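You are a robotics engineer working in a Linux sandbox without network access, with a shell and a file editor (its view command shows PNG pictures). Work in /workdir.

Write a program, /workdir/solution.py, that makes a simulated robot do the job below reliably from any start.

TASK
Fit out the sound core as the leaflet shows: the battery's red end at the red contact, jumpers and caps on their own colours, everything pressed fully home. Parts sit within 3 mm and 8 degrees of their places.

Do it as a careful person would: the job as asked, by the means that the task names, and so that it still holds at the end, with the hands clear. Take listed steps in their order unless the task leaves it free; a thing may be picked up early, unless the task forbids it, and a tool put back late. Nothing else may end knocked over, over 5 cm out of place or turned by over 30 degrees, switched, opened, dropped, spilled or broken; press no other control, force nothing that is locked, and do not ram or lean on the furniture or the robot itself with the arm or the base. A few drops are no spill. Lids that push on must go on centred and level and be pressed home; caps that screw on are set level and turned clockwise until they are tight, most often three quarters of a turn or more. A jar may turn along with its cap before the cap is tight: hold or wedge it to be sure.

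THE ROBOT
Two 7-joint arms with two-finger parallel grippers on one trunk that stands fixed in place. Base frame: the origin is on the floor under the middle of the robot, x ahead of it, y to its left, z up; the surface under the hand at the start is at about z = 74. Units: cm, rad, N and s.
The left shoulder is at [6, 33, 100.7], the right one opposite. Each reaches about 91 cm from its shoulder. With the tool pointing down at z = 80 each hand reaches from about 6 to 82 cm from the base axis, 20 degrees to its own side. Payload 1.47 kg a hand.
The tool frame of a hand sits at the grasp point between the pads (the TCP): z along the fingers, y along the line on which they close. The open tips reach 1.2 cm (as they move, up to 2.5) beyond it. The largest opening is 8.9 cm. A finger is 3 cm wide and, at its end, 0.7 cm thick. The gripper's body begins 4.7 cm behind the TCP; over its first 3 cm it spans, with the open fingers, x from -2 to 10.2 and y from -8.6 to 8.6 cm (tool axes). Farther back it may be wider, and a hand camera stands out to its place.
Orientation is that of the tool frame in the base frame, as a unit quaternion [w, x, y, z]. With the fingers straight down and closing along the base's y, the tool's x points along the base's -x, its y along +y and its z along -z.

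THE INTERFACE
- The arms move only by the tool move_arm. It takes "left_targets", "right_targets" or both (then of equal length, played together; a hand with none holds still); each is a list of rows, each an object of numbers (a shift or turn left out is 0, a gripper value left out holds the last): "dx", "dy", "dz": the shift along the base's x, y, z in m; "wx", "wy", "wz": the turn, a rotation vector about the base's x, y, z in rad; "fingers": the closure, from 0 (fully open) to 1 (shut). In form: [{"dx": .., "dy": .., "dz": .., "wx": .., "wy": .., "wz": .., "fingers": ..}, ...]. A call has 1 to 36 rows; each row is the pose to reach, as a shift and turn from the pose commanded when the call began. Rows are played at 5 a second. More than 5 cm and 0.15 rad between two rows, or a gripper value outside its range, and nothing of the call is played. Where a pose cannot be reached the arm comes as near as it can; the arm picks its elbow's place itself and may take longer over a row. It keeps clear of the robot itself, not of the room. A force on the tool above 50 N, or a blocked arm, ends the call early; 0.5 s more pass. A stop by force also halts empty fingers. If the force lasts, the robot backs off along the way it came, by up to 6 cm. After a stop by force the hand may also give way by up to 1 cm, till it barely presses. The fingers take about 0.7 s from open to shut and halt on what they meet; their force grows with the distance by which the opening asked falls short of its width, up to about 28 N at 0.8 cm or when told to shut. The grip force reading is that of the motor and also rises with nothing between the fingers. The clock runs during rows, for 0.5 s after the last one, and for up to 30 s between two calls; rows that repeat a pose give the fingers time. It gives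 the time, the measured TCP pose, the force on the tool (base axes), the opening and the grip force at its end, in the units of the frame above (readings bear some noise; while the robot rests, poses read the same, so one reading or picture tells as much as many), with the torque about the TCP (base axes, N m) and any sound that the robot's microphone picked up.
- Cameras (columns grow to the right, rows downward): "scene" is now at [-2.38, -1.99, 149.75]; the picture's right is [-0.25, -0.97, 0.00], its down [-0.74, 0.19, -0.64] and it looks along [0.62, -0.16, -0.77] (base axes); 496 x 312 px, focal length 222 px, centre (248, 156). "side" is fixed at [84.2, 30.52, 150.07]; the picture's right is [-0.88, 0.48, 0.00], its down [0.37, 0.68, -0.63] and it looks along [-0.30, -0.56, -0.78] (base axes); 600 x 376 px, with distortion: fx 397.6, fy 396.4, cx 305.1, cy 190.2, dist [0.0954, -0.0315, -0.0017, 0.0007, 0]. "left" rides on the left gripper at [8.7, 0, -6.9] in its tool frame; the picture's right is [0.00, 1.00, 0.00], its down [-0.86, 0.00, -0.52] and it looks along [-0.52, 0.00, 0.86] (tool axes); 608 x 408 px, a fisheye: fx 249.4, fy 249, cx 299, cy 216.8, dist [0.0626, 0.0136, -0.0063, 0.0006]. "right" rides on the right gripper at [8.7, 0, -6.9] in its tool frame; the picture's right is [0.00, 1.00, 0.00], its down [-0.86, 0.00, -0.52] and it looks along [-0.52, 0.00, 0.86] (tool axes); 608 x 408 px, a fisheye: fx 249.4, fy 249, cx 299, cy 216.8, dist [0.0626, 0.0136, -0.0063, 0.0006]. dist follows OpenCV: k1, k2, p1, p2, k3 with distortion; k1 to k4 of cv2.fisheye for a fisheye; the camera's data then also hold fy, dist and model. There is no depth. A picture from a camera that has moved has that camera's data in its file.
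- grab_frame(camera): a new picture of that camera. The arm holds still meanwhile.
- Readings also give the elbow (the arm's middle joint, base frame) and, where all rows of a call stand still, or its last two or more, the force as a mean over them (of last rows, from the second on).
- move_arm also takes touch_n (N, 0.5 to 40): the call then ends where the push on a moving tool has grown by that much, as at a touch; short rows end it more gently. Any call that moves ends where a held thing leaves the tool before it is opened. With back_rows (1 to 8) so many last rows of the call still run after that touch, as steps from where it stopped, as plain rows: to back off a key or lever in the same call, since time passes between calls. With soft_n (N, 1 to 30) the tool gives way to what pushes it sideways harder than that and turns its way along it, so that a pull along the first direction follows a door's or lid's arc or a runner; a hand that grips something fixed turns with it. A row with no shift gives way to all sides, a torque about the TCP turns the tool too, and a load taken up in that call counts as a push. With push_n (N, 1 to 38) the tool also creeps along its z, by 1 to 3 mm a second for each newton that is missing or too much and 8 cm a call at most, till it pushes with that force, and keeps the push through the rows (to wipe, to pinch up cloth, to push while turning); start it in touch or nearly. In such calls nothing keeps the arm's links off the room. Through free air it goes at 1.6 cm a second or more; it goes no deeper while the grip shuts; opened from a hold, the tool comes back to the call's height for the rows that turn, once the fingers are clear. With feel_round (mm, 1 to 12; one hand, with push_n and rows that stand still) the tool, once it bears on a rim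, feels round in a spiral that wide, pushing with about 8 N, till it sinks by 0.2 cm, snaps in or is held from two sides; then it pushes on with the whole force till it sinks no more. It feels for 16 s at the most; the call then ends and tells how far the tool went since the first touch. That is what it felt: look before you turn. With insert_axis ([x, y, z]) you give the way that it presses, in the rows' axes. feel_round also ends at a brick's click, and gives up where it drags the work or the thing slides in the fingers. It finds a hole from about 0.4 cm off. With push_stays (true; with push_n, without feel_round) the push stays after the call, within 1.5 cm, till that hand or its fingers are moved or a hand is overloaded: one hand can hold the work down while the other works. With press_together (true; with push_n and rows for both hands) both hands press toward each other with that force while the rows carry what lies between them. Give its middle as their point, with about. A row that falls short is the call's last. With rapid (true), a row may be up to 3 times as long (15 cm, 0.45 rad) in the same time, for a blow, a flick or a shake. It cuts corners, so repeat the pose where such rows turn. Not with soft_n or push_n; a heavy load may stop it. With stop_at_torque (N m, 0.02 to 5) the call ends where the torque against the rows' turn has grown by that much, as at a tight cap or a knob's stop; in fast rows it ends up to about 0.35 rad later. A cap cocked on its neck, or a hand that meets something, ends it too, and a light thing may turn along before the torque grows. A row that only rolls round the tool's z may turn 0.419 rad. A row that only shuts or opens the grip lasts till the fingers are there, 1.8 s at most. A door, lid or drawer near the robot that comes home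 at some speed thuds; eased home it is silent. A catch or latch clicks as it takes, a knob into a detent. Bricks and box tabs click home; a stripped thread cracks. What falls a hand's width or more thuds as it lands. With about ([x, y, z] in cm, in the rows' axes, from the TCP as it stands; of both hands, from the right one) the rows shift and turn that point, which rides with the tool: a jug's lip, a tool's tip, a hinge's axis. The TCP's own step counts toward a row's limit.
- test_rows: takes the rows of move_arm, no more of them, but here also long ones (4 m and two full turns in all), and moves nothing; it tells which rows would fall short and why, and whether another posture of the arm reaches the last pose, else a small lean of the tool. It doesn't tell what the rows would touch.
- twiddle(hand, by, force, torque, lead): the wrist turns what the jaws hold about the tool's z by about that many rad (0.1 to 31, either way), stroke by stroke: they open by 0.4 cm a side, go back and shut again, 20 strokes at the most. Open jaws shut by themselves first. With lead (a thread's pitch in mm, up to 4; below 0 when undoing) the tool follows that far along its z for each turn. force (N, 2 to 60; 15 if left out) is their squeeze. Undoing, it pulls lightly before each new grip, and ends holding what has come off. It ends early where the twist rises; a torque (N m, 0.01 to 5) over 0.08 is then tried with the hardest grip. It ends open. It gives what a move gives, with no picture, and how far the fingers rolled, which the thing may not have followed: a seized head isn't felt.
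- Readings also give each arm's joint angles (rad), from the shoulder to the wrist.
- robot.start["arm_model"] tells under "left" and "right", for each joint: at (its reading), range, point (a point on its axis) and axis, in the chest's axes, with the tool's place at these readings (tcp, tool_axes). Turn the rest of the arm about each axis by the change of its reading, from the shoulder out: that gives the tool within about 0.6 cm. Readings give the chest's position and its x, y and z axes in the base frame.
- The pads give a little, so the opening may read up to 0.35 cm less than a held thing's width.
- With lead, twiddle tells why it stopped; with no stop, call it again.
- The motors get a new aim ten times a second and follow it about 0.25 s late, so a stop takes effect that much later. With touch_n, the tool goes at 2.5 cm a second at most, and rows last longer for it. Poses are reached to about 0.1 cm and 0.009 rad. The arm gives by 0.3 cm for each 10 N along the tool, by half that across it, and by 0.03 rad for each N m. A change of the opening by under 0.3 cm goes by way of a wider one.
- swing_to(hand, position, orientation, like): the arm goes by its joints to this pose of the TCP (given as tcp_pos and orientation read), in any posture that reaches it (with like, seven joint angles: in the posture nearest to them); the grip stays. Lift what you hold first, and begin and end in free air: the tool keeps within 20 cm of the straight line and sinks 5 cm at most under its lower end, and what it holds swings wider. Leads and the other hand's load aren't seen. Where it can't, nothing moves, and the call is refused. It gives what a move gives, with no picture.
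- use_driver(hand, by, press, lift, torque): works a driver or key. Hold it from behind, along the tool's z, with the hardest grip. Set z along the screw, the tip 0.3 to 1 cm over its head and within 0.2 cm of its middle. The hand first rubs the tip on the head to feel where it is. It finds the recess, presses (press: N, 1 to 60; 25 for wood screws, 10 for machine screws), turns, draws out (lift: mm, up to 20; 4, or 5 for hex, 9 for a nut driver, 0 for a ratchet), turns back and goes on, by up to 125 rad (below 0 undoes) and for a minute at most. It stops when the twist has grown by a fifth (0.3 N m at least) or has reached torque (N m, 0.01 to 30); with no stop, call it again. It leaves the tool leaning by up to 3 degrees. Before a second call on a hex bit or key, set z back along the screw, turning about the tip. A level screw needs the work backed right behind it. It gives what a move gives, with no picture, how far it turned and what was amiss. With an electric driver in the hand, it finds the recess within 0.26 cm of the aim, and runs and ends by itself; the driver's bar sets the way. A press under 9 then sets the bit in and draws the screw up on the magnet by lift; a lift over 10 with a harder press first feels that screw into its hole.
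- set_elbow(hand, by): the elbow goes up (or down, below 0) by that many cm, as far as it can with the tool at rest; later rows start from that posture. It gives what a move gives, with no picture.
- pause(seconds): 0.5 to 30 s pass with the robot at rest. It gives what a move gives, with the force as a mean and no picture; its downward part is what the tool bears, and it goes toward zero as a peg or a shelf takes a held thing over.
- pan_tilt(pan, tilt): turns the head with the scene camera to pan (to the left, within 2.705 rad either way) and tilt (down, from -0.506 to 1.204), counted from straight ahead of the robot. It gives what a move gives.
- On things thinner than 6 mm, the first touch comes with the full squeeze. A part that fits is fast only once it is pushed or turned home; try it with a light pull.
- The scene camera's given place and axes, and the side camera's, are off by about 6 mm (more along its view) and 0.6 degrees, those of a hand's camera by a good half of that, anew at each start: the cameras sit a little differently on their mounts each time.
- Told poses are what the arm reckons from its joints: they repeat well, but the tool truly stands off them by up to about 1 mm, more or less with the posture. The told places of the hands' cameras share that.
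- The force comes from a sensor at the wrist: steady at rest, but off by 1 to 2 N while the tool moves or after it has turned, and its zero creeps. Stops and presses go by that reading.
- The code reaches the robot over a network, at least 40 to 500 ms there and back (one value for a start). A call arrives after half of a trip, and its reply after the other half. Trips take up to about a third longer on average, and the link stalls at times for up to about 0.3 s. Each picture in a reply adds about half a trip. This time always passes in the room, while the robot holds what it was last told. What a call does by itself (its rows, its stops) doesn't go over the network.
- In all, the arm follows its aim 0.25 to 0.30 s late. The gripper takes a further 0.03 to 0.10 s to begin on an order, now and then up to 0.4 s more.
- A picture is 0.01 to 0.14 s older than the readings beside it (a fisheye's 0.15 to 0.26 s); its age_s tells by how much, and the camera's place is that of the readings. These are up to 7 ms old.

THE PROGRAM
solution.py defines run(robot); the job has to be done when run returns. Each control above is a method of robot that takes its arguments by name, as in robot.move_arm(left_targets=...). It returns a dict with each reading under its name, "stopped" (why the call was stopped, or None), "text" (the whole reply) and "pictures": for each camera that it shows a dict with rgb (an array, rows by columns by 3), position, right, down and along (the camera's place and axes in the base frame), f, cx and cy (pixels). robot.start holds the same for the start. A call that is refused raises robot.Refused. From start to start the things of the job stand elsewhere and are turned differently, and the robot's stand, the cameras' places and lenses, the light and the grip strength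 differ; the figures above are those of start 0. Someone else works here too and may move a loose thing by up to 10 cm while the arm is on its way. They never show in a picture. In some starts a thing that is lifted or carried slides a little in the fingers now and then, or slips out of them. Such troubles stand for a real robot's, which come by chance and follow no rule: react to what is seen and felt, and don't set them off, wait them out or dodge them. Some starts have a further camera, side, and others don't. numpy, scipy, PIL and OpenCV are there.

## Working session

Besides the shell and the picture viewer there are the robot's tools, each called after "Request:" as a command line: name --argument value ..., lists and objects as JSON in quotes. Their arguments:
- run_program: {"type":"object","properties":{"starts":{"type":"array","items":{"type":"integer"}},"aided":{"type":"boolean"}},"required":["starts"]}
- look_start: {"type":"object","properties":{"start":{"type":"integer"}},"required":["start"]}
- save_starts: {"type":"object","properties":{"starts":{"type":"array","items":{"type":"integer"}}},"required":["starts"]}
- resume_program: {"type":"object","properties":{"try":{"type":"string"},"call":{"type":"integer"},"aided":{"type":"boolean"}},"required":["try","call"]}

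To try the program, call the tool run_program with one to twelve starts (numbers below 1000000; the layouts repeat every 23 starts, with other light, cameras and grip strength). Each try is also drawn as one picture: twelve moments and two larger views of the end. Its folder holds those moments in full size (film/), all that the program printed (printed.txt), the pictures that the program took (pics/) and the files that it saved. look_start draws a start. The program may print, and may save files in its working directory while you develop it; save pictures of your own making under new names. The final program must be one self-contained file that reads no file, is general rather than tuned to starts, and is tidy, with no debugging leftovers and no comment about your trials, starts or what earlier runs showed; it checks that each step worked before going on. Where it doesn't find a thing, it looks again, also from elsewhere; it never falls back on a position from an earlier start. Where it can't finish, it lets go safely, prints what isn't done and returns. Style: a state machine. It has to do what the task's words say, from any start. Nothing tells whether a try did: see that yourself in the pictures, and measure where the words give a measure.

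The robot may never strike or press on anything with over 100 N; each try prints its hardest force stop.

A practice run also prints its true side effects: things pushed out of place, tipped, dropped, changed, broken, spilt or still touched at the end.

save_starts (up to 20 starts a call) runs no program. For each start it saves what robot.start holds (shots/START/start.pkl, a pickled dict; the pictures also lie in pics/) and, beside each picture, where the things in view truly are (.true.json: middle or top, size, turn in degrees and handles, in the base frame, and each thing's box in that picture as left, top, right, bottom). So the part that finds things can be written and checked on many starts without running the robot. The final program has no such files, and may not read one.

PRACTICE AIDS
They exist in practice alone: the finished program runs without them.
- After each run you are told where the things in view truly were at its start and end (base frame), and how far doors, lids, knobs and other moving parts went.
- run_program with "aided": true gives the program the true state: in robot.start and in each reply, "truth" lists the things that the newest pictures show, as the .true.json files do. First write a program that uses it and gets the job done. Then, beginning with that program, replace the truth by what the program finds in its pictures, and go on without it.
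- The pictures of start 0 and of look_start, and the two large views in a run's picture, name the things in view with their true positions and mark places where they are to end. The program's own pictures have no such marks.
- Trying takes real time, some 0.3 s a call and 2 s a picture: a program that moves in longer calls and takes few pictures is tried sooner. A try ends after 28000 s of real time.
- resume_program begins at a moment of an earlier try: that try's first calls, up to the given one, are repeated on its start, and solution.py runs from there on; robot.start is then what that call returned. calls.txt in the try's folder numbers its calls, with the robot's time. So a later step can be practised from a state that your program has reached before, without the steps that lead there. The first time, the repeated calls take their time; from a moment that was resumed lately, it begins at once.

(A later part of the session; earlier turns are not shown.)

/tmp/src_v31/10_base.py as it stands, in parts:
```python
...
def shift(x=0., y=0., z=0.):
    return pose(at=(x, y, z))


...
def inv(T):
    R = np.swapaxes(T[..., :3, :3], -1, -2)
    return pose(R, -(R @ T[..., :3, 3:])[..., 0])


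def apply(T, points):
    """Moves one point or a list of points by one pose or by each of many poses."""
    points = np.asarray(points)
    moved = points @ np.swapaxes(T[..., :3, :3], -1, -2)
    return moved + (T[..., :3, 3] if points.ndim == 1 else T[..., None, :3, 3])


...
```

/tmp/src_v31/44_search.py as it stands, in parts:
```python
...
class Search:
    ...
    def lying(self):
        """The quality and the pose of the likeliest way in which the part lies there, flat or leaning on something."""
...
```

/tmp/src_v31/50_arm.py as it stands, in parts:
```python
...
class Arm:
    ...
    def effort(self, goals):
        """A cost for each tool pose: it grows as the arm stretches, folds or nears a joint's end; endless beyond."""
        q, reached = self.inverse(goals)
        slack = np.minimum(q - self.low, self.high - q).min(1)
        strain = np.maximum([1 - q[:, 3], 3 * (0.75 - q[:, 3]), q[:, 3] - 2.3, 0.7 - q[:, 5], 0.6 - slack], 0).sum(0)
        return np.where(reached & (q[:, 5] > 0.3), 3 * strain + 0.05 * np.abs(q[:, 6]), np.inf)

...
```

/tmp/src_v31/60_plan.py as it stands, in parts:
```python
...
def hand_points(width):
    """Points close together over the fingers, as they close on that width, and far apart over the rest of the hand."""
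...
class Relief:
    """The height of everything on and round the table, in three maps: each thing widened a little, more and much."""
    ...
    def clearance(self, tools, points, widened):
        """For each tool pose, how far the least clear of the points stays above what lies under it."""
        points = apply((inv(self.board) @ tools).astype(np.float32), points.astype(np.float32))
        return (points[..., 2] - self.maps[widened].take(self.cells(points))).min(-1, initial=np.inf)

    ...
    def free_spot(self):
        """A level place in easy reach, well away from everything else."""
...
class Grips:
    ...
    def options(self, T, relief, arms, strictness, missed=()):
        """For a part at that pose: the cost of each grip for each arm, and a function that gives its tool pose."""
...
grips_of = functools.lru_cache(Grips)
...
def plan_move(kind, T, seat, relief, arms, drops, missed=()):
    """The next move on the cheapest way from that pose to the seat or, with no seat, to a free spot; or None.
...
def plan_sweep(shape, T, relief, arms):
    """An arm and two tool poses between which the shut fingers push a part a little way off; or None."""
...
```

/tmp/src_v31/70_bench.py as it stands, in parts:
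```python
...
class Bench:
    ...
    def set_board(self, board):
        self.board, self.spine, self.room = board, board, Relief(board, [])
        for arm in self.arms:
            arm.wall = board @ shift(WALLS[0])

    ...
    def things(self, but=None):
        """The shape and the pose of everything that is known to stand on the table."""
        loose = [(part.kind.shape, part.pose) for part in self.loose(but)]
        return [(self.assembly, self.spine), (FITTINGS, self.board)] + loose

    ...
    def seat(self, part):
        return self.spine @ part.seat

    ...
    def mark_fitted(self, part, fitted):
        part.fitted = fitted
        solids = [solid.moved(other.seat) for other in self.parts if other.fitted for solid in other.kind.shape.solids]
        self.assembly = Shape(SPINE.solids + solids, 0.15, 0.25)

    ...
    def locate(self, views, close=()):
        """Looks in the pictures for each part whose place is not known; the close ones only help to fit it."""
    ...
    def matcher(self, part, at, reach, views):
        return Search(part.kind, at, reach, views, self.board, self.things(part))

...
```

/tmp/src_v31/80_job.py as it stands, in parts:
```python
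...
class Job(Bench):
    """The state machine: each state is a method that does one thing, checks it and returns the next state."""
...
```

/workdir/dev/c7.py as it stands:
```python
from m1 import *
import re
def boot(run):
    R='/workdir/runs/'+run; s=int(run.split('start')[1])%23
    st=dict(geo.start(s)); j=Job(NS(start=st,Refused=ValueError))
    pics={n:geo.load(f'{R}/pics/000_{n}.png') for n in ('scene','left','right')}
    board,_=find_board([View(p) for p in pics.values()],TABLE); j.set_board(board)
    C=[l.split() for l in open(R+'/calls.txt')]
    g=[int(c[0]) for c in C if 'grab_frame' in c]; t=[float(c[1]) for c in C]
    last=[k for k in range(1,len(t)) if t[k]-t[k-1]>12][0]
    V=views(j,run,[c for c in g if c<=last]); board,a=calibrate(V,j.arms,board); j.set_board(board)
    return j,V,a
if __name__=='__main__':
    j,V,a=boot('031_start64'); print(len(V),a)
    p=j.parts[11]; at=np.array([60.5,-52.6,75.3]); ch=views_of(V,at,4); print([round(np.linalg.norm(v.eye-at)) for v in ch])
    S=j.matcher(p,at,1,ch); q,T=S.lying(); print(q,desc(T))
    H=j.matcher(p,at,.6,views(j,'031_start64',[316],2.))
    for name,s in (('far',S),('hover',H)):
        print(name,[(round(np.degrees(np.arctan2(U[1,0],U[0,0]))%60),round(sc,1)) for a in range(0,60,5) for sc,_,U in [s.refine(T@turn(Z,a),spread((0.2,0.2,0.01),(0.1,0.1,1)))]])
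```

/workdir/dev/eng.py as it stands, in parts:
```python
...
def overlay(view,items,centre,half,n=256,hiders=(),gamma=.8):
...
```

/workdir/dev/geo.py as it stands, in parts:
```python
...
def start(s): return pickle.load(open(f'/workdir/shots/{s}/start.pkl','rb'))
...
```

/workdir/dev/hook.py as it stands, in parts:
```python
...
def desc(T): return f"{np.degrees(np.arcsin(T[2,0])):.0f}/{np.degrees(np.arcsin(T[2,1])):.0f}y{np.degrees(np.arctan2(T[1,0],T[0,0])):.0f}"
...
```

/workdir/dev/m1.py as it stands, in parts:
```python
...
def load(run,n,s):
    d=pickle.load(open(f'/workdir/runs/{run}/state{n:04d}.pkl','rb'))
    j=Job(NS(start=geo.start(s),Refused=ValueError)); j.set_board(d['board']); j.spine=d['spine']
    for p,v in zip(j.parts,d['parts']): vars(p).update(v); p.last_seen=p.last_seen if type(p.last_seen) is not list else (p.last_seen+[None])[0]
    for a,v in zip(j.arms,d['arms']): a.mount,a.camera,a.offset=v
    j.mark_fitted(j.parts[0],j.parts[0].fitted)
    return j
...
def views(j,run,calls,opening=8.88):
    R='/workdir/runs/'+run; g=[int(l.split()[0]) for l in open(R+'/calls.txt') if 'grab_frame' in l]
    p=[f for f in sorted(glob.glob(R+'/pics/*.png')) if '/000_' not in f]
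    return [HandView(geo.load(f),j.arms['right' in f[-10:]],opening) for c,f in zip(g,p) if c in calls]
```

Request:
run_program --starts '[48,51,52,55,80,60,84,62,63,65,66,67]'

```text
start 48: the program ran to its end; ended at 712 s after 345 calls; force stops 0; side effects: none; picture: runs/033_start48/film.png
truly, at the start (base frame, cm): speaker middle [57.0, 23.3, 76.4], turned 4.0 degrees; lens block middle [66.5, -40.4, 75.3], turned 82.0 degrees; copper light module middle [65.6, -4.6, 76.3], turned -141.0 degrees; purple crystal middle [50.3, -6.3, 76.4], turned 176.0 degrees; crystal cage middle [56.9, -30.5, 77.0], turned 148.0 degrees; green battery middle [50.1, 14.9, 76.0], turned 82.0 degrees; battery clip middle [45.2, 5.0, 75.1], turned 49.0 degrees; battery clip middle [67.5, 23.7, 76.2], turned -14.0 degrees; sound card middle [52.6, -23.3, 76.0], turned -178.0 degrees; red jumper middle [69.4, 5.1, 76.1], turned 117.0 degrees; white jumper middle [74.7, 0.8, 75.0], turned -176.0 degrees; cutoff pin middle [61.8, 20.8, 76.1], turned -70.0 degrees; switch block middle [73.7, 11.0, 75.9], turned -60.0 degrees; orange button cap middle [66.1, -24.5, 75.7], turned 58.0 degrees; blue button cap middle [64.1, -30.0, 75.7], turned -51.0 degrees; core spine middle [60.8, -5.2, 76.2], turned -90.0 degrees
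truly, at the end (base frame, cm): speaker middle [60.9, 8.6, 77.0], turned -90.0 degrees; lens block middle [60.9, -19.3, 77.0], turned 90.0 degrees; copper light module middle [60.9, -17.1, 76.9], turned -90.0 degrees; purple crystal middle [60.9, -13.7, 77.0], turned -150.0 degrees; crystal cage middle [60.9, -13.8, 77.7], turned -150.0 degrees; green battery middle [60.9, 4.0, 76.7], turned -91.0 degrees; battery clip middle [60.9, 2.1, 76.8], turned 90.0 degrees; battery clip middle [60.9, 5.9, 76.8], turned -91.0 degrees; sound card middle [60.9, -2.6, 76.7], turned -90.0 degrees; red jumper middle [60.9, -1.2, 78.0], turned 90.0 degrees; white jumper middle [60.9, -4.0, 78.0], turned 90.0 degrees; cutoff pin middle [60.9, -6.4, 77.1], turned 141.0 degrees; switch block middle [60.9, -9.8, 76.9], turned -90.0 degrees; orange button cap middle [60.9, -8.7, 77.9], turned 132.0 degrees; blue button cap middle [60.9, -10.9, 77.9], turned 40.0 degrees
Mishap: the fingers did not get hold of the switch block.

start 51: the program ran to its end; ended at 696 s after 336 calls; force stops 0; side effects: none; picture: runs/033_start51/film.png
truly, at the start (base frame, cm): speaker middle [69.6, 12.4, 76.4], turned 158.0 degrees; lens block middle [50.9, -30.6, 75.3], turned 54.0 degrees; copper light module middle [49.0, -43.5, 75.2], turned -100.0 degrees; purple crystal middle [53.9, -20.5, 76.4], turned 52.0 degrees; crystal cage middle [67.0, -37.6, 77.0], turned 7.0 degrees; green battery middle [64.3, 4.7, 76.0], turned 125.0 degrees; battery clip middle [73.4, 23.3, 75.1], turned 82.0 degrees; battery clip middle [50.4, -8.0, 75.1], turned -26.0 degrees; sound card middle [77.3, -16.2, 76.0], turned 12.0 degrees; red jumper middle [69.8, 22.0, 74.6],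 turned -91.0 degrees; white jumper middle [70.5, 0.0, 76.1], turned -167.0 degrees; cutoff pin middle [77.1, 2.9, 76.1], turned 153.0 degrees; switch block middle [55.8, -4.2, 76.2], turned -72.0 degrees; orange button cap middle [55.9, -36.9, 75.7], turned 59.0 degrees; blue button cap middle [61.5, -38.7, 75.7], turned 155.0 degrees; core spine middle [65.8, -15.2, 76.2], turned -90.0 degrees
truly, at the end (base frame, cm): speaker middle [65.8, -1.4, 77.0], turned 90.0 degrees; lens block middle [65.9, -29.4, 77.0], turned 90.0 degrees; copper light module middle [65.9, -27.1, 76.9], turned 90.0 degrees; purple crystal middle [65.9, -23.8, 77.0], turned 153.0 degrees; crystal cage middle [65.9, -23.8, 77.7], turned 91.0 degrees; green battery middle [65.8, -6.0, 76.7], turned -89.0 degrees; battery clip middle [65.8, -4.1, 76.8], turned 90.0 degrees; battery clip middle [65.8, -7.9, 76.8], turned 88.0 degrees; sound card middle [65.9, -12.6, 76.7], turned -90.0 degrees; red jumper middle [65.9, -11.2, 78.0], turned 90.0 degrees; white jumper middle [65.9, -14.0, 78.0], turned -90.0 degrees; cutoff pin middle [65.9, -16.4, 77.1], turned 71.0 degrees; switch block middle [65.9, -19.8, 76.9], turned -90.0 degrees; orange button cap middle [65.9, -18.7, 77.9], turned 149.0 degrees; blue button cap middle [65.9, -20.9, 77.9], turned -113.0 degrees

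start 52: the program ran to its end; ended at 725 s after 338 calls; force stops 0; side effects: none; picture: runs/033_start52/film.png
truly, at the start (base frame, cm): speaker middle [52.3, 2.0, 76.4], turned 76.0 degrees; lens block middle [49.6, -27.5, 76.4], turned -92.0 degrees; copper light module middle [71.3, -53.7, 75.2], turned 98.0 degrees; purple crystal middle [56.2, -14.2, 76.4], turned 6.0 degrees; crystal cage middle [75.9, -41.4, 75.4], turned 90.0 degrees; green battery middle [53.6, 14.5, 76.0], turned 178.0 degrees; battery clip middle [52.6, -10.6, 76.2], turned -107.0 degrees; battery clip middle [64.4, 15.5, 76.2], turned -54.0 degrees; sound card middle [46.5, 4.5, 74.9], turned 84.0 degrees; red jumper middle [67.2, 5.1, 76.1], turned 135.0 degrees; white jumper middle [74.2, -1.3, 75.0], turned -13.0 degrees; cutoff pin middle [53.9, -38.4, 76.1], turned -60.0 degrees; switch block middle [74.9, -45.0, 75.1], turned -60.0 degrees; orange button cap middle [49.8, -40.6, 75.7], turned 40.0 degrees; blue button cap middle [62.9, -47.1, 75.7], turned -157.0 degrees; core spine middle [60.8, -15.2, 76.2], turned -90.0 degrees
truly, at the end (base frame, cm): speaker middle [60.8, -1.4, 77.0], turned 90.0 degrees; lens block middle [61.0, -29.3, 77.0], turned -90.0 degrees; copper light module middle [60.9, -27.0, 76.9], turned -90.0 degrees; purple crystal middle [60.9, -23.7, 77.0], turned 90.0 degrees; crystal cage middle [60.9, -23.8, 77.7], turned 151.0 degrees; green battery middle [60.8, -6.0, 76.6], turned -90.0 degrees; battery clip middle [60.8, -4.1, 76.8], turned -90.0 degrees; battery clip middle [60.8, -7.9, 76.8], turned -89.0 degrees; sound card middle [60.9, -12.6, 76.7], turned -90.0 degrees; red jumper middle [60.8, -11.2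, 78.0], turned 90.0 degrees; white jumper middle [60.9, -14.0, 78.0], turned -90.0 degrees; cutoff pin middle [60.9, -16.4, 77.0], turned 121.0 degrees; switch block middle [60.9, -19.8, 76.9], turned -90.0 degrees; orange button cap middle [60.9, -18.7, 77.9], turned 144.0 degrees; blue button cap middle [60.9, -20.9, 77.9], turned -52.0 degrees

start 55: the program ran to its end; ended at 842 s after 353 calls; force stops 0; side effects: none; picture: runs/033_start55/film.png
truly, at the start (base frame, cm): speaker middle [44.4, 24.6, 75.3], turned 51.0 degrees; lens block middle [46.1, -38.1, 75.3], turned 82.0 degrees; copper light module middle [75.3, -9.2, 75.2], turned 108.0 degrees; purple crystal middle [54.9, 4.8, 76.4], turned 155.0 degrees; crystal cage middle [49.5, -6.4, 77.0], turned 167.0 degrees; green battery middle [64.0, 24.3, 76.0], turned -12.0 degrees; battery clip middle [76.1, 27.5, 75.1], turned 42.0 degrees; battery clip middle [51.2, 11.5, 76.2], turned 100.0 degrees; sound card middle [59.1, 31.1, 75.2], turned -5.0 degrees; red jumper middle [67.5, 9.0, 76.1], turned -109.0 degrees; white jumper middle [66.6, -1.5, 76.1], turned 84.0 degrees; cutoff pin middle [65.6, 13.4, 76.1], turned -176.0 degrees; switch block middle [49.1, 2.6, 76.2], turned -37.0 degrees; orange button cap middle [55.9, -30.7, 75.7], turned 87.0 degrees; blue button cap middle [76.3, -35.7, 74.6], turned -2.0 degrees; core spine middle [60.8, -5.2, 76.2], turned -90.0 degrees
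truly, at the end (base frame, cm): speaker middle [60.8, 8.6, 77.0], turned 90.0 degrees; lens block middle [60.9, -19.3, 77.0], turned 90.0 degrees; copper light module middle [60.9, -17.1, 76.9], turned 90.0 degrees; purple crystal middle [60.9, -13.8, 77.0], turned -151.0 degrees; crystal cage middle [60.9, -13.8, 77.7], turned -149.0 degrees; green battery middle [60.8, 4.0, 76.6], turned -89.0 degrees; battery clip middle [60.8, 2.1, 76.8], turned -90.0 degrees; battery clip middle [60.8, 5.9, 76.8], turned 91.0 degrees; sound card middle [60.9, -2.6, 76.7], turned -90.0 degrees; red jumper middle [60.9, -1.2, 78.0], turned -90.0 degrees; white jumper middle [60.9, -4.0, 78.0], turned 89.0 degrees; cutoff pin middle [60.9, -6.4, 77.0], turned 55.0 degrees; switch block middle [60.9, -9.8, 76.9], turned -90.0 degrees; orange button cap middle [60.9, -8.7, 77.9], turned 176.0 degrees; blue button cap middle [60.9, -10.9, 77.9], turned 89.0 degrees

start 80: the program ran to its end; ended at 1097 s after 502 calls; force stops 0; side effects: none; picture: runs/033_start80/film.png
truly, at the start (base frame, cm): speaker middle [71.9, -3.8, 76.4], turned -98.0 degrees; lens block middle [71.3, -42.5, 76.4], turned 2.0 degrees; copper light module middle [53.9, -18.3, 76.3], turned 8.0 degrees; purple crystal middle [43.6, -25.4, 75.3], turned 7.0 degrees; crystal cage middle [75.8, -13.9, 75.4], turned 90.0 degrees; green battery middle [60.7, 18.3, 76.0], turned 154.0 degrees; battery clip middle [50.7, -11.6, 76.2], turned -28.0 degrees; battery clip middle [49.2, 25.8, 75.4], turned 48.0 degrees; sound card middle [75.9, 15.0, 74.9], turned -149.0 degrees; red jumper middle [72.5, 21.6, 76.1], turned 17.0 degrees; white jumper middle [75.1, 6.0, 74.6],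 turned 116.0 degrees; cutoff pin middle [76.2, -40.0, 75.0], turned -17.0 degrees; switch block middle [57.3, 9.7, 76.2], turned -170.0 degrees; orange button cap middle [58.6, -27.9, 75.7], turned -81.0 degrees; blue button cap middle [66.1, -40.5, 75.7], turned -106.0 degrees; core spine middle [60.8, -10.2, 76.2], turned -90.0 degrees
truly, at the end (base frame, cm): speaker middle [60.7, 3.7, 77.0], turned -89.0 degrees; lens block middle [60.9, -24.3, 77.0], turned 90.0 degrees; copper light module middle [60.9, -22.0, 76.9], turned 90.0 degrees; purple crystal middle [60.9, -18.8, 77.0], turned 91.0 degrees; crystal cage middle [60.8, -18.8, 77.7], turned 30.0 degrees; green battery middle [60.7, -1.0, 76.6], turned -90.0 degrees; battery clip middle [60.8, -2.9, 76.8], turned -90.0 degrees; battery clip middle [60.7, 0.9, 76.8], turned -89.0 degrees; sound card middle [60.8, -7.6, 76.7], turned -89.0 degrees; red jumper middle [60.8, -6.2, 78.0], turned 90.0 degrees; white jumper middle [60.8, -9.0, 78.0], turned -90.0 degrees; cutoff pin middle [60.8, -11.4, 77.1], turned -61.0 degrees; switch block middle [60.8, -14.8, 76.9], turned -90.0 degrees; orange button cap middle [60.8, -13.7, 77.9], turned -51.0 degrees; blue button cap middle [60.8, -15.9, 77.9], turned -2.0 degrees
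Mishap: the left hand did not get to its goal (stopped in row 14 (left hand): the held thing left the tool).

start 60: the program ran to its end; ended at 643 s after 256 calls; force stops 0; side effects: none; picture: runs/033_start60/film.png
truly, at the start (base frame, cm): speaker middle [50.7, 19.9, 76.4], turned -109.0 degrees; lens block middle [54.8, -21.8, 76.4], turned 53.0 degrees; copper light module middle [74.9, -18.6, 75.2], turned -113.0 degrees; purple crystal middle [71.1, -43.9, 76.4], turned 0.0 degrees; crystal cage middle [75.6, -35.7, 75.9], turned 28.0 degrees; green battery middle [69.8, 27.6, 74.9], turned -54.0 degrees; battery clip middle [75.0, 19.1, 75.3], turned -54.0 degrees; battery clip middle [77.5, 16.4, 75.1], turned 33.0 degrees; sound card middle [47.2, 5.9, 75.5], turned 103.0 degrees; red jumper middle [75.7, 8.8, 75.0], turned 114.0 degrees; white jumper middle [76.2, 2.9, 74.8], turned -85.0 degrees; cutoff pin middle [52.7, -32.9, 76.1], turned -177.0 degrees; switch block middle [55.3, -0.6, 76.2], turned -57.0 degrees; orange button cap middle [49.8, -26.8, 75.7], turned 33.0 degrees; blue button cap middle [65.1, -37.9, 75.7], turned 67.0 degrees; core spine middle [60.8, -10.2, 76.2], turned -90.0 degrees
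truly, at the end (base frame, cm): speaker middle [60.9, 3.5, 77.0], turned -90.0 degrees; lens block middle [54.8, -21.8, 76.4], turned 53.0 degrees; copper light module middle [74.9, -18.6, 75.2], turned -113.0 degrees; purple crystal middle [71.1, -43.9, 76.4], turned 0.0 degrees; crystal cage middle [75.6, -35.7, 75.9], turned 28.0 degrees; green battery middle [60.9, -1.1, 76.6], turned -91.0 degrees; battery clip middle [48.1, 1.1, 75.1], turned -24.0 degrees; battery clip middle [77.5, 16.4, 75.1], turned 33.0 degrees; sound card middle [42.8, -4.2, 74.9], turned 119.0 degrees; red jumper middle [75.7, 8.8, 75.0], turned 114.0 degrees; white jumper middle [76.2, 2.9, 74.8], turned -85.0 degrees; cutoff pin middle [52.7, -32.9, 76.1], turned -177.0 degrees; switch block middle [55.3, -0.6, 76.2], turned -57.0 degrees; orange button cap middle [49.8, -26.8, 75.7], turned 33.0 degrees; blue button cap middle [65.1, -37.9, 75.7], turned 67.0 degrees
Mishap: the left hand did not get to its goal (stopped in row 12 (left hand): the held thing left the tool).
Mishap: the left hand did not get to its goal (stopped in row 2 (left hand): the held thing left the tool).
Not done: the clip is not fitted.
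Not done: the clip is not fitted.
Not done: the sound card is not fitted.
Not done: the switch block is not fitted.
Not done: the red jumper is not fitted.
Not done: the white jumper is not fitted.
Not done: the cutoff pin is not fitted.
Not done: the orange cap is not fitted.
Not done: the blue cap is not fitted.
Not done: the crystal is not fitted.
Not done: the light module is not fitted.
Not done: the lens is not fitted.
Not done: the cage is not fitted.

start 84: the program ran to its end; ended at 769 s after 369 calls; force stops 0; side effects: none; picture: runs/033_start84/film.png
truly, at the start (base frame, cm): speaker middle [55.5, -2.6, 76.4], turned -29.0 degrees; lens block middle [61.2, -10.1, 76.4], turned 149.0 degrees; copper light module middle [56.0, -19.9, 76.3], turned -106.0 degrees; purple crystal middle [62.1, -26.7, 76.4], turned -123.0 degrees; crystal cage middle [80.7, -14.6, 75.4], turned -89.0 degrees; green battery middle [50.4, 28.6, 74.9], turned -142.0 degrees; battery clip middle [50.1, -1.0, 75.1], turned -143.0 degrees; battery clip middle [65.6, 13.1, 76.2], turned -86.0 degrees; sound card middle [75.9, 31.2, 75.5], turned 99.0 degrees; red jumper middle [70.7, 21.8, 76.1], turned -128.0 degrees; white jumper middle [70.4, 14.2, 76.1], turned -95.0 degrees; cutoff pin middle [54.7, 2.4, 76.1], turned 147.0 degrees; switch block middle [79.2, -6.9, 75.6], turned 90.0 degrees; orange button cap middle [51.8, -32.7, 74.6], turned 126.0 degrees; blue button cap middle [64.7, -34.3, 75.7], turned 23.0 degrees; core spine middle [65.8, -5.2, 76.2], turned -90.0 degrees
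truly, at the end (base frame, cm): speaker middle [65.9, 8.6, 77.0], turned -90.0 degrees; lens block middle [65.9, -19.3, 77.0], turned -90.0 degrees; copper light module middle [65.9, -17.1, 76.9], turned -90.0 degrees; purple crystal middle [65.9, -13.7, 77.0], turned -30.0 degrees; crystal cage middle [65.9, -13.8, 77.7], turned -91.0 degrees; green battery middle [65.9, 4.0, 76.6], turned -90.0 degrees; battery clip middle [65.9, 2.1, 76.8], turned 90.0 degrees; battery clip middle [65.9, 5.9, 76.8], turned -90.0 degrees; sound card middle [65.9, -2.6, 76.7], turned -90.0 degrees; red jumper middle [65.9, -1.2, 78.0], turned -90.0 degrees; white jumper middle [65.9, -4.0, 78.0], turned -90.0 degrees; cutoff pin middle [65.9, -6.4, 77.0], turned 164.0 degrees; switch block middle [65.9, -9.8, 76.9], turned -90.0 degrees; orange button cap middle [65.9, -8.7, 77.9], turned -141.0 degrees; blue button cap middle [65.9, -10.9, 77.9], turned 110.0 degrees

start 62: the program ran to its end; ended at 818 s after 382 calls; force stops 0; side effects: none; picture: runs/033_start62/film.png
truly, at the start (base frame, cm): speaker middle [45.7, 29.2, 75.3], turned 85.0 degrees; lens block middle [75.0, -34.1, 74.5], turned 114.0 degrees; copper light module middle [56.4, -38.2, 75.2], turned -57.0 degrees; purple crystal middle [63.2, -32.3, 76.4], turned -67.0 degrees; crystal cage middle [46.3, -36.2, 75.4], turned -53.0 degrees; green battery middle [47.6, 18.8, 74.9], turned 89.0 degrees; battery clip middle [44.5, 12.7, 75.1], turned -136.0 degrees; battery clip middle [53.5, -2.0, 76.2], turned 171.0 degrees; sound card middle [47.5, -14.3, 75.4], turned -89.0 degrees; red jumper middle [71.2, 23.9, 76.1], turned -47.0 degrees; white jumper middle [67.8, 9.3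, 76.1], turned -10.0 degrees; cutoff pin middle [56.9, -30.7, 76.1], turned -131.0 degrees; switch block middle [65.9, -10.2, 76.2], turned 88.0 degrees; orange button cap middle [55.2, -19.1, 75.7], turned 28.0 degrees; blue button cap middle [47.8, -23.7, 74.6], turned 150.0 degrees; core spine middle [60.8, -0.2, 76.2], turned -90.0 degrees
truly, at the end (base frame, cm): speaker middle [61.0, 13.6, 77.0], turned 89.0 degrees; lens block middle [60.7, -14.3, 77.0], turned 89.0 degrees; copper light module middle [60.7, -12.1, 76.9], turned 89.0 degrees; purple crystal middle [60.7, -8.8, 77.0], turned 32.0 degrees; crystal cage middle [60.7, -8.8, 77.7], turned 14.0 degrees; green battery middle [61.0, 9.0, 76.7], turned -91.0 degrees; battery clip middle [60.9, 7.1, 76.8], turned -91.0 degrees; battery clip middle [61.0, 10.9, 76.8], turned 89.0 degrees; sound card middle [60.9, 2.4, 76.7], turned -91.0 degrees; red jumper middle [60.9, 3.8, 78.0], turned -90.0 degrees; white jumper middle [60.9, 1.0, 78.0], turned -91.0 degrees; cutoff pin middle [60.8, -1.4, 77.0], turned 49.0 degrees; switch block middle [60.8, -4.8, 76.9], turned -91.0 degrees; orange button cap middle [60.8, -3.7, 77.9], turned 105.0 degrees; blue button cap middle [60.8, -5.9, 77.9], turned -150.0 degrees

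start 63: the program ran to its end; ended at 772 s after 382 calls; force stops 0; side effects: none; picture: runs/033_start63/film.png
truly, at the start (base frame, cm): speaker middle [49.2, -2.1, 76.4], turned 124.0 degrees; lens block middle [56.9, -40.2, 76.4], turned -178.0 degrees; copper light module middle [63.9, -51.7, 75.2], turned -93.0 degrees; purple crystal middle [70.0, -47.7, 76.4], turned -177.0 degrees; crystal cage middle [76.2, -20.0, 75.4], turned -90.0 degrees; green battery middle [62.8, 14.5, 76.0], turned 110.0 degrees; battery clip middle [47.2, 4.3, 74.5], turned -164.0 degrees; battery clip middle [69.8, 4.8, 76.2], turned 110.0 degrees; sound card middle [43.6, -26.9, 74.9], turned -137.0 degrees; red jumper middle [67.4, 11.5, 76.1], turned -90.0 degrees; white jumper middle [68.7, -5.7, 76.1], turned -13.0 degrees; cutoff pin middle [58.5, 7.2, 76.1], turned 56.0 degrees; switch block middle [44.0, -7.2, 75.1], turned -148.0 degrees; orange button cap middle [52.3, -33.9, 75.7], turned 31.0 degrees; blue button cap middle [43.3, -43.2, 74.6], turned 135.0 degrees; core spine middle [60.8, -15.2, 76.2], turned -90.0 degrees
truly, at the end (base frame, cm): speaker middle [60.8, -1.4, 77.0], turned 90.0 degrees; lens block middle [60.9, -29.3, 77.0], turned -90.0 degrees; copper light module middle [60.9, -27.1, 76.9], turned 90.0 degrees; purple crystal middle [60.9, -23.7, 77.0], turned -31.0 degrees; crystal cage middle [60.9, -23.8, 77.7], turned -89.0 degrees; green battery middle [60.8, -6.0, 76.6], turned -90.0 degrees; battery clip middle [60.8, -7.9, 76.8], turned 90.0 degrees; battery clip middle [60.8, -4.1, 76.8], turned 90.0 degrees; sound card middle [60.9, -12.6, 76.7], turned -90.0 degrees; red jumper middle [60.9,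 -11.2, 78.0], turned -90.0 degrees; white jumper middle [60.9, -14.0, 78.0], turned 90.0 degrees; cutoff pin middle [60.9, -16.4, 77.1], turned -22.0 degrees; switch block middle [60.9, -19.8, 76.9], turned -90.0 degrees; orange button cap middle [60.9, -18.7, 77.9], turned 120.0 degrees; blue button cap middle [60.9, -20.9, 77.9], turned -120.0 degrees
Mishap: the speaker did not get to its seat.
Mishap: the right hand did not get to its goal (stopped in row 9 (right hand): the held thing left the tool).
Mishap: the right hand did not get to its goal (stopped in row 1 (right hand): the held thing left the tool).

start 65: the program ran to its end; ended at 920 s after 399 calls; force stops 0; side effects: none; picture: runs/033_start65/film.png
truly, at the start (base frame, cm): speaker middle [63.5, 18.7, 75.3], turned -128.0 degrees; lens block middle [75.4, -24.8, 75.3], turned 95.0 degrees; copper light module middle [56.0, -59.4, 75.2], turned 171.0 degrees; purple crystal middle [44.6, -13.7, 75.3], turned 41.0 degrees; crystal cage middle [64.6, -57.1, 75.9], turned 20.0 degrees; green battery middle [69.7, -5.2, 76.0], turned -45.0 degrees; battery clip middle [45.2, 3.3, 75.1], turned 117.0 degrees; battery clip middle [53.3, 11.9, 76.2], turned -32.0 degrees; sound card middle [74.3, 12.9, 75.7], turned 41.0 degrees; red jumper middle [76.0, 5.8, 74.8], turned -117.0 degrees; white jumper middle [74.9, -8.9, 75.0], turned -75.0 degrees; cutoff pin middle [45.6, -12.4, 75.0], turned -146.0 degrees; switch block middle [48.2, -24.3, 76.1], turned 31.0 degrees; orange button cap middle [56.3, -36.6, 75.7], turned -76.0 degrees; blue button cap middle [38.9, -33.9, 74.6], turned -107.0 degrees; core spine middle [60.8, -20.2, 76.2], turned -90.0 degrees
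truly, at the end (base frame, cm): speaker middle [60.8, -6.5, 77.0], turned 90.0 degrees; lens block middle [60.9, -34.4, 77.0], turned 89.0 degrees; copper light module middle [60.9, -32.2, 76.9], turned -90.0 degrees; purple crystal middle [60.9, -28.8, 77.0], turned 91.0 degrees; crystal cage middle [60.9, -28.9, 77.7], turned -29.0 degrees; green battery middle [60.9, -11.1, 76.6], turned -90.0 degrees; battery clip middle [60.9, -13.0, 76.8], turned 90.0 degrees; battery clip middle [60.8, -9.2, 76.8], turned 90.0 degrees; sound card middle [60.9, -17.7, 76.7], turned -90.0 degrees; red jumper middle [60.9, -16.3, 78.0], turned -90.0 degrees; white jumper middle [60.9, -19.1, 78.0], turned -89.0 degrees; cutoff pin middle [60.9, -21.5, 77.1], turned 171.0 degrees; switch block middle [60.9, -24.9, 76.9], turned -90.0 degrees; orange button cap middle [60.9, -23.8, 77.9], turned 14.0 degrees; blue button cap middle [60.9, -26.0, 77.9], turned -62.0 degrees

start 66: the program ran to its end; ended at 671 s after 349 calls; force stops 0; side effects: none; picture: runs/033_start66/film.png
truly, at the start (base frame, cm): speaker middle [65.1, 18.9, 76.4], turned -153.0 degrees; lens block middle [52.2, -6.5, 76.4], turned -122.0 degrees; copper light module middle [44.8, -8.4, 75.2], turned 76.0 degrees; purple crystal middle [49.2, 3.0, 76.4], turned -165.0 degrees; crystal cage middle [55.9, -37.1, 75.4], turned 180.0 degrees; green battery middle [51.8, 15.4, 76.0], turned -16.0 degrees; battery clip middle [50.7, 21.8, 76.2], turned 61.0 degrees; battery clip middle [66.3, 13.5, 76.2], turned -179.0 degrees; sound card middle [53.9, 0.7, 76.0], turned -134.0 degrees; red jumper middle [75.3, 21.0, 75.0], turned 118.0 degrees; white jumper middle [69.3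, 10.8, 76.1], turned -119.0 degrees; cutoff pin middle [75.1, 6.5, 75.0], turned -173.0 degrees; switch block middle [68.6, -17.4, 76.2], turned -27.0 degrees; orange button cap middle [47.8, -29.6, 74.6], turned -138.0 degrees; blue button cap middle [62.5, -33.4, 75.7], turned -173.0 degrees; core spine middle [60.8, -0.2, 76.2], turned -90.0 degrees
truly, at the end (base frame, cm): speaker middle [60.9, 13.5, 77.0], turned 90.0 degrees; lens block middle [60.9, -14.4, 77.0], turned -90.0 degrees; copper light module middle [60.9, -12.1, 76.9], turned 90.0 degrees; purple crystal middle [60.9, -8.8, 77.0], turned -89.0 degrees; crystal cage middle [60.9, -8.9, 77.7], turned -89.0 degrees; green battery middle [60.9, 8.9, 76.7], turned -90.0 degrees; battery clip middle [60.9, 7.0, 76.8], turned -90.0 degrees; battery clip middle [60.9, 10.8, 76.8], turned 90.0 degrees; sound card middle [60.9, 2.3, 76.7], turned -90.0 degrees; red jumper middle [60.9, 3.7, 78.0], turned 90.0 degrees; white jumper middle [60.9, 0.9, 78.0], turned 90.0 degrees; cutoff pin middle [60.9, -1.5, 77.0], turned 144.0 degrees; switch block middle [60.9, -4.9, 76.9], turned -90.0 degrees; orange button cap middle [60.9, -3.8, 77.9], turned -47.0 degrees; blue button cap middle [60.9, -6.0, 77.9], turned -82.0 degrees

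start 67: the program ran to its end; ended at 590 s after 315 calls; force stops 0; side effects: none; picture: runs/033_start67/film.png
truly, at the start (base frame, cm): speaker middle [58.0, 27.0, 76.4], turned -5.0 degrees; lens block middle [54.0, -24.8, 76.4], turned 52.0 degrees; copper light module middle [75.9, -40.4, 75.2], turned 99.0 degrees; purple crystal middle [49.8, -13.3, 75.3], turned -79.0 degrees; crystal cage middle [72.7, -5.7, 77.0], turned -69.0 degrees; green battery middle [50.0, 21.0, 74.9], turned -98.0 degrees; battery clip middle [73.2, 8.0, 76.2], turned -57.0 degrees; battery clip middle [55.9, 9.7, 76.2], turned -28.0 degrees; sound card middle [48.8, 2.4, 74.9], turned 117.0 degrees; red jumper middle [79.3, 18.9, 75.0], turned 111.0 degrees; white jumper middle [77.1, 0.8, 76.1], turned -13.0 degrees; cutoff pin middle [54.3, -32.2, 76.1], turned 84.0 degrees; switch block middle [68.4, -35.8, 76.2], turned 69.0 degrees; orange button cap middle [66.6, -30.6, 75.7], turned -80.0 degrees; blue button cap middle [51.7, -42.1, 74.6], turned -175.0 degrees; core spine middle [65.8, -5.2, 76.2], turned -90.0 degrees
truly, at the end (base frame, cm): speaker middle [65.9, 8.6, 77.0], turned -90.0 degrees; lens block middle [65.9, -19.3, 77.0], turned 90.0 degrees; copper light module middle [65.9, -17.1, 76.9], turned -90.0 degrees; purple crystal middle [65.9, -13.7, 77.0], turned -28.0 degrees; crystal cage middle [65.9, -13.8, 77.7], turned -30.0 degrees; green battery middle [65.9, 4.0, 76.6], turned -90.0 degrees; battery clip middle [65.8, 5.9, 76.8], turned 90.0 degrees; battery clip middle [65.9, 2.1, 76.8], turned -89.0 degrees; sound card middle [65.9, -2.6, 76.7], turned -90.0 degrees; red jumper middle [65.9, -1.2, 78.0],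 turned 90.0 degrees; white jumper middle [65.9, -4.0, 78.0], turned -90.0 degrees; cutoff pin middle [65.9, -6.4, 77.1], turned 85.0 degrees; switch block middle [65.9, -9.8, 76.9], turned -90.0 degrees; orange button cap middle [65.9, -8.7, 77.9], turned 8.0 degrees; blue button cap middle [65.9, -10.9, 77.9], turned -69.0 degrees
```

```bash
cd /workdir/runs/033_start60; awk '{t=$2; if (t-p>9) printf "%s(+%.0f) ", $1, t-p; p=t}' calls.txt; echo; grep grab calls.txt | tail -n +21 | awk '{printf "%s@%.0f ",$1,$2}'; echo; sed -n '78,112p' calls.txt | awk '{printf "%s:%s:%s ",$1,$2,substr($4,1,4)}'
```

```text
47(+34) 103(+10) 118(+10) 134(+18) 144(+13) 155(+12) 165(+12) 175(+13) 185(+13) 195(+15) 205(+14) 215(+11) 225(+12) 235(+12) 245(+12) 
49@116 55@127 62@139 65@148 73@162 76@168 81@176 84@185 90@196 102@216 104@226 114@246 117@252 120@264 128@276 131@284 133@286 136@309 147@345 157@373 167@401 177@429 187@458 197@487 207@517 217@543 227@570 237@597 247@624 
78:171.0:swin 79:174.8:move 80:176.4:move 81:176.5:grab 82:181.2:move 83:184.9:move 84:185.0:grab 85:187.9:move 86:189.2:move 87:190.7:move 88:193.4:move 89:195.6:move 90:195.7:grab 91:197.2:move 92:201.3:move 93:203.2:move 94:205.0:move 95:206.9:move 96:208.7:move 97:210.6:move 98:212.2:move 99:213.5:move 100:214.8:move 101:216.2:move 102:216.3:grab 103:225.8:move 104:225.9:grab 105:228.9:move 106:230.2:move 107:231.8:move 108:236.3:move 109:239.6:move 110:241.3:move 111:242.6:move 112:244.1:move 
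```

View /workdir/runs/033_start60/film.png

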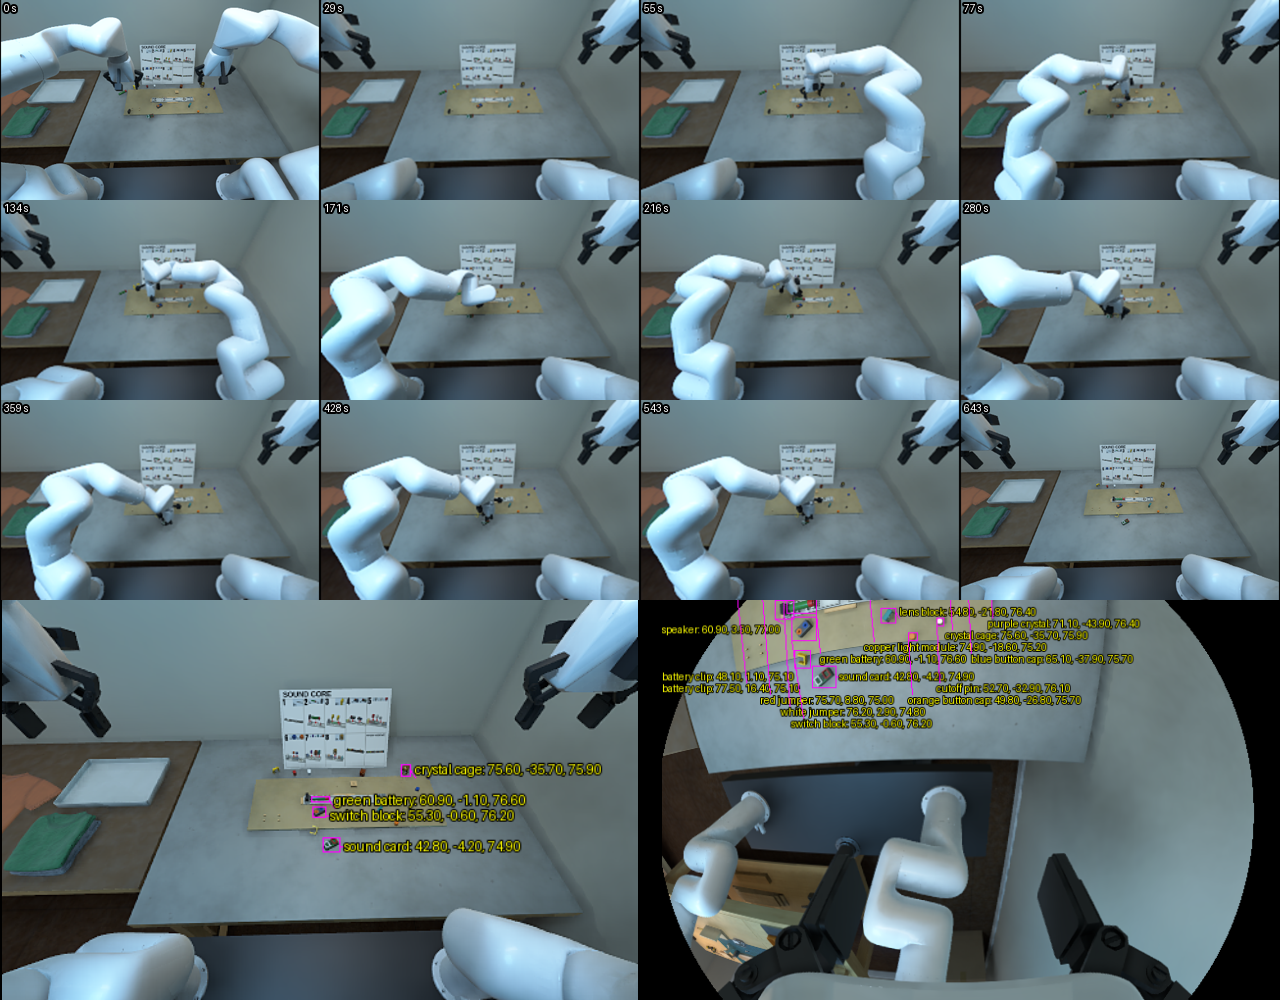

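```bash
cd /workdir/dev; export OMP_NUM_THREADS=1 OPENBLAS_NUM_THREADS=1; cat > c8.py <<'E'
from c7 import *
run='033_start60'
j,V,a=boot(run); j.locate(V[:12],V[12:]); print(a,[round(p.quality,2) for p in j.parts])
for p in j.parts[:2]: j.mark_fitted(p,True)
clips=j.parts[2:4]; p=min(clips,key=lambda c:np.linalg.norm(c.middle-[75,19.1,75.3])); print(j.parts.index(p)); p.pose=None
W=views(j,run,(128,131,133)); at=np.array([48.1,1.1,75.1])
q,T=j.matcher(p,at,.9,W).lying(); p.pose=T; print(q,desc(T),T[2,2].round(2),p.middle,apply(inv(j.board),p.middle))
pickle.dump((j.board,[(c.pose,c.fitted) for c in j.parts],j.parts.index(p)),open('s60.pkl','wb'))
cv2.imwrite('../pics/b.png',np.hstack([overlay(v,[(p.kind.shape,T)],p.middle,4,400) for v in W])[:,:,::-1])
g=grips_of(p.kind); relief=Relief(j.board,j.things(p))
take,taken=g.options(T,relief,j.arms,.5); take=take+g.costs
for a in range(len(g.poses)):
    c=take[:,a].min(1)
    if np.isfinite(c).any(): arm=c.argmin(); print(a,g.widths[a],c.round(1),desc(taken(arm,a,take[arm,a].argmin())))
for d in ([0],[0,.5,1]): m=plan_move(p.kind,T,j.seat(p),relief,j.arms,d); print(d,m and (desc(m.take),desc(m.put),m.seats))
print(relief.free_spot(), plan_sweep(p.kind.shape,T,relief,j.arms) is not None)
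E
python c8.py
```

```text
0.5252723957867547 [np.float64(0.58), np.float64(0.65), np.float64(0.55), np.float64(0.59), np.float64(0.53), np.float64(0.5), np.float64(0.6), np.float64(0.42), np.float64(0.58), np.float64(0.72), np.float64(0.73), np.float64(0.62), np.float64(0.64), np.float64(0.68), np.float64(0.58)]
2
0.5610370265883768 -60/30y-30 0.05 [48.044  1.236 75.208] [-11.37  -12.712   0.001]
[0] None
[0, 0.5, 1] None
[42.757 -1.637 74.112] True
```

View /workdir/pics/b.png

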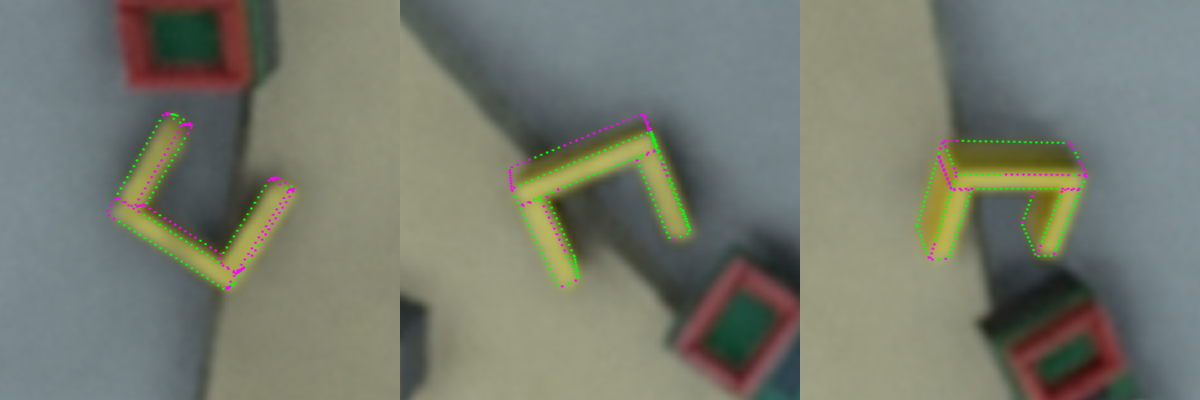

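```bash
cd /workdir/dev; export OMP_NUM_THREADS=1 OPENBLAS_NUM_THREADS=1; cat > c9.py <<'E'
from m1 import *
def s60():
    j=Job(NS(start=geo.start(14),Refused=ValueError)); B,P,i=pickle.load(open('s60.pkl','rb')); j.set_board(B)
    for c,(T,f) in zip(j.parts,P): c.pose=T; j.mark_fitted(c,f)
    return j,j.parts[i]
if __name__=='__main__':
    j,p=s60(); T=p.pose; j.parts[4].pose=None
    g=grips_of(p.kind); relief=Relief(j.board,j.things(p))
    for dz in (0,-.1):
        take,taken=g.options(shift(z=dz)@T,relief,j.arms,.5); take=take+g.costs
        for a in range(len(g.poses)):
            c=take[:,a].min(1)
            if np.isfinite(c).any(): arm=c.argmin(); print(a,g.widths[a],c.round(1),desc(taken(arm,a,take[arm,a].argmin())),end=' | ')
        print(plan_move(p.kind,shift(z=dz)@T,j.seat(p),relief,j.arms,[0]) is not None)
    for S in T@p.kind.turns:
      for a in range(len(g.poses)):
        u=np.isfinite(g.costs[a])
        if not u.any(): continue
        tools=S@g.poses[a,u]; t=tools[0]
        if abs(t[2,1])<.7 and t[2,2]<-.75:
            f,b=hand_points(g.widths[a])
            print(a,g.widths[a],desc(t),[arm.effort(tools[:1]).round(1) for arm in j.arms],relief.clearance(tools,f,0).max().round(2),relief.clearance(tools,b,2).max().round(2))
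E
python c9.py | cut -c1-600
```

```text
False
False
17 2.72 -16/30y57 [array([inf]), array([0.])] -0.05 2.4
18 2.72 -3/30y65 [array([inf]), array([0.1])] -0.07 2.5
19 2.72 10/30y72 [array([inf]), array([1.])] -0.01 2.52
20 2.72 23/30y80 [array([inf]), array([inf])] -0.04 2.23
4 2.72 -23/-30y-100 [array([0.1]), array([inf])] -0.04 2.23
5 2.72 -10/-30y-108 [array([1.2]), array([1.1])] -0.01 2.52
6 2.72 3/-30y-115 [array([inf]), array([inf])] -0.07 2.5
7 2.72 16/-30y-123 [array([inf]), array([inf])] -0.05 2.4
```

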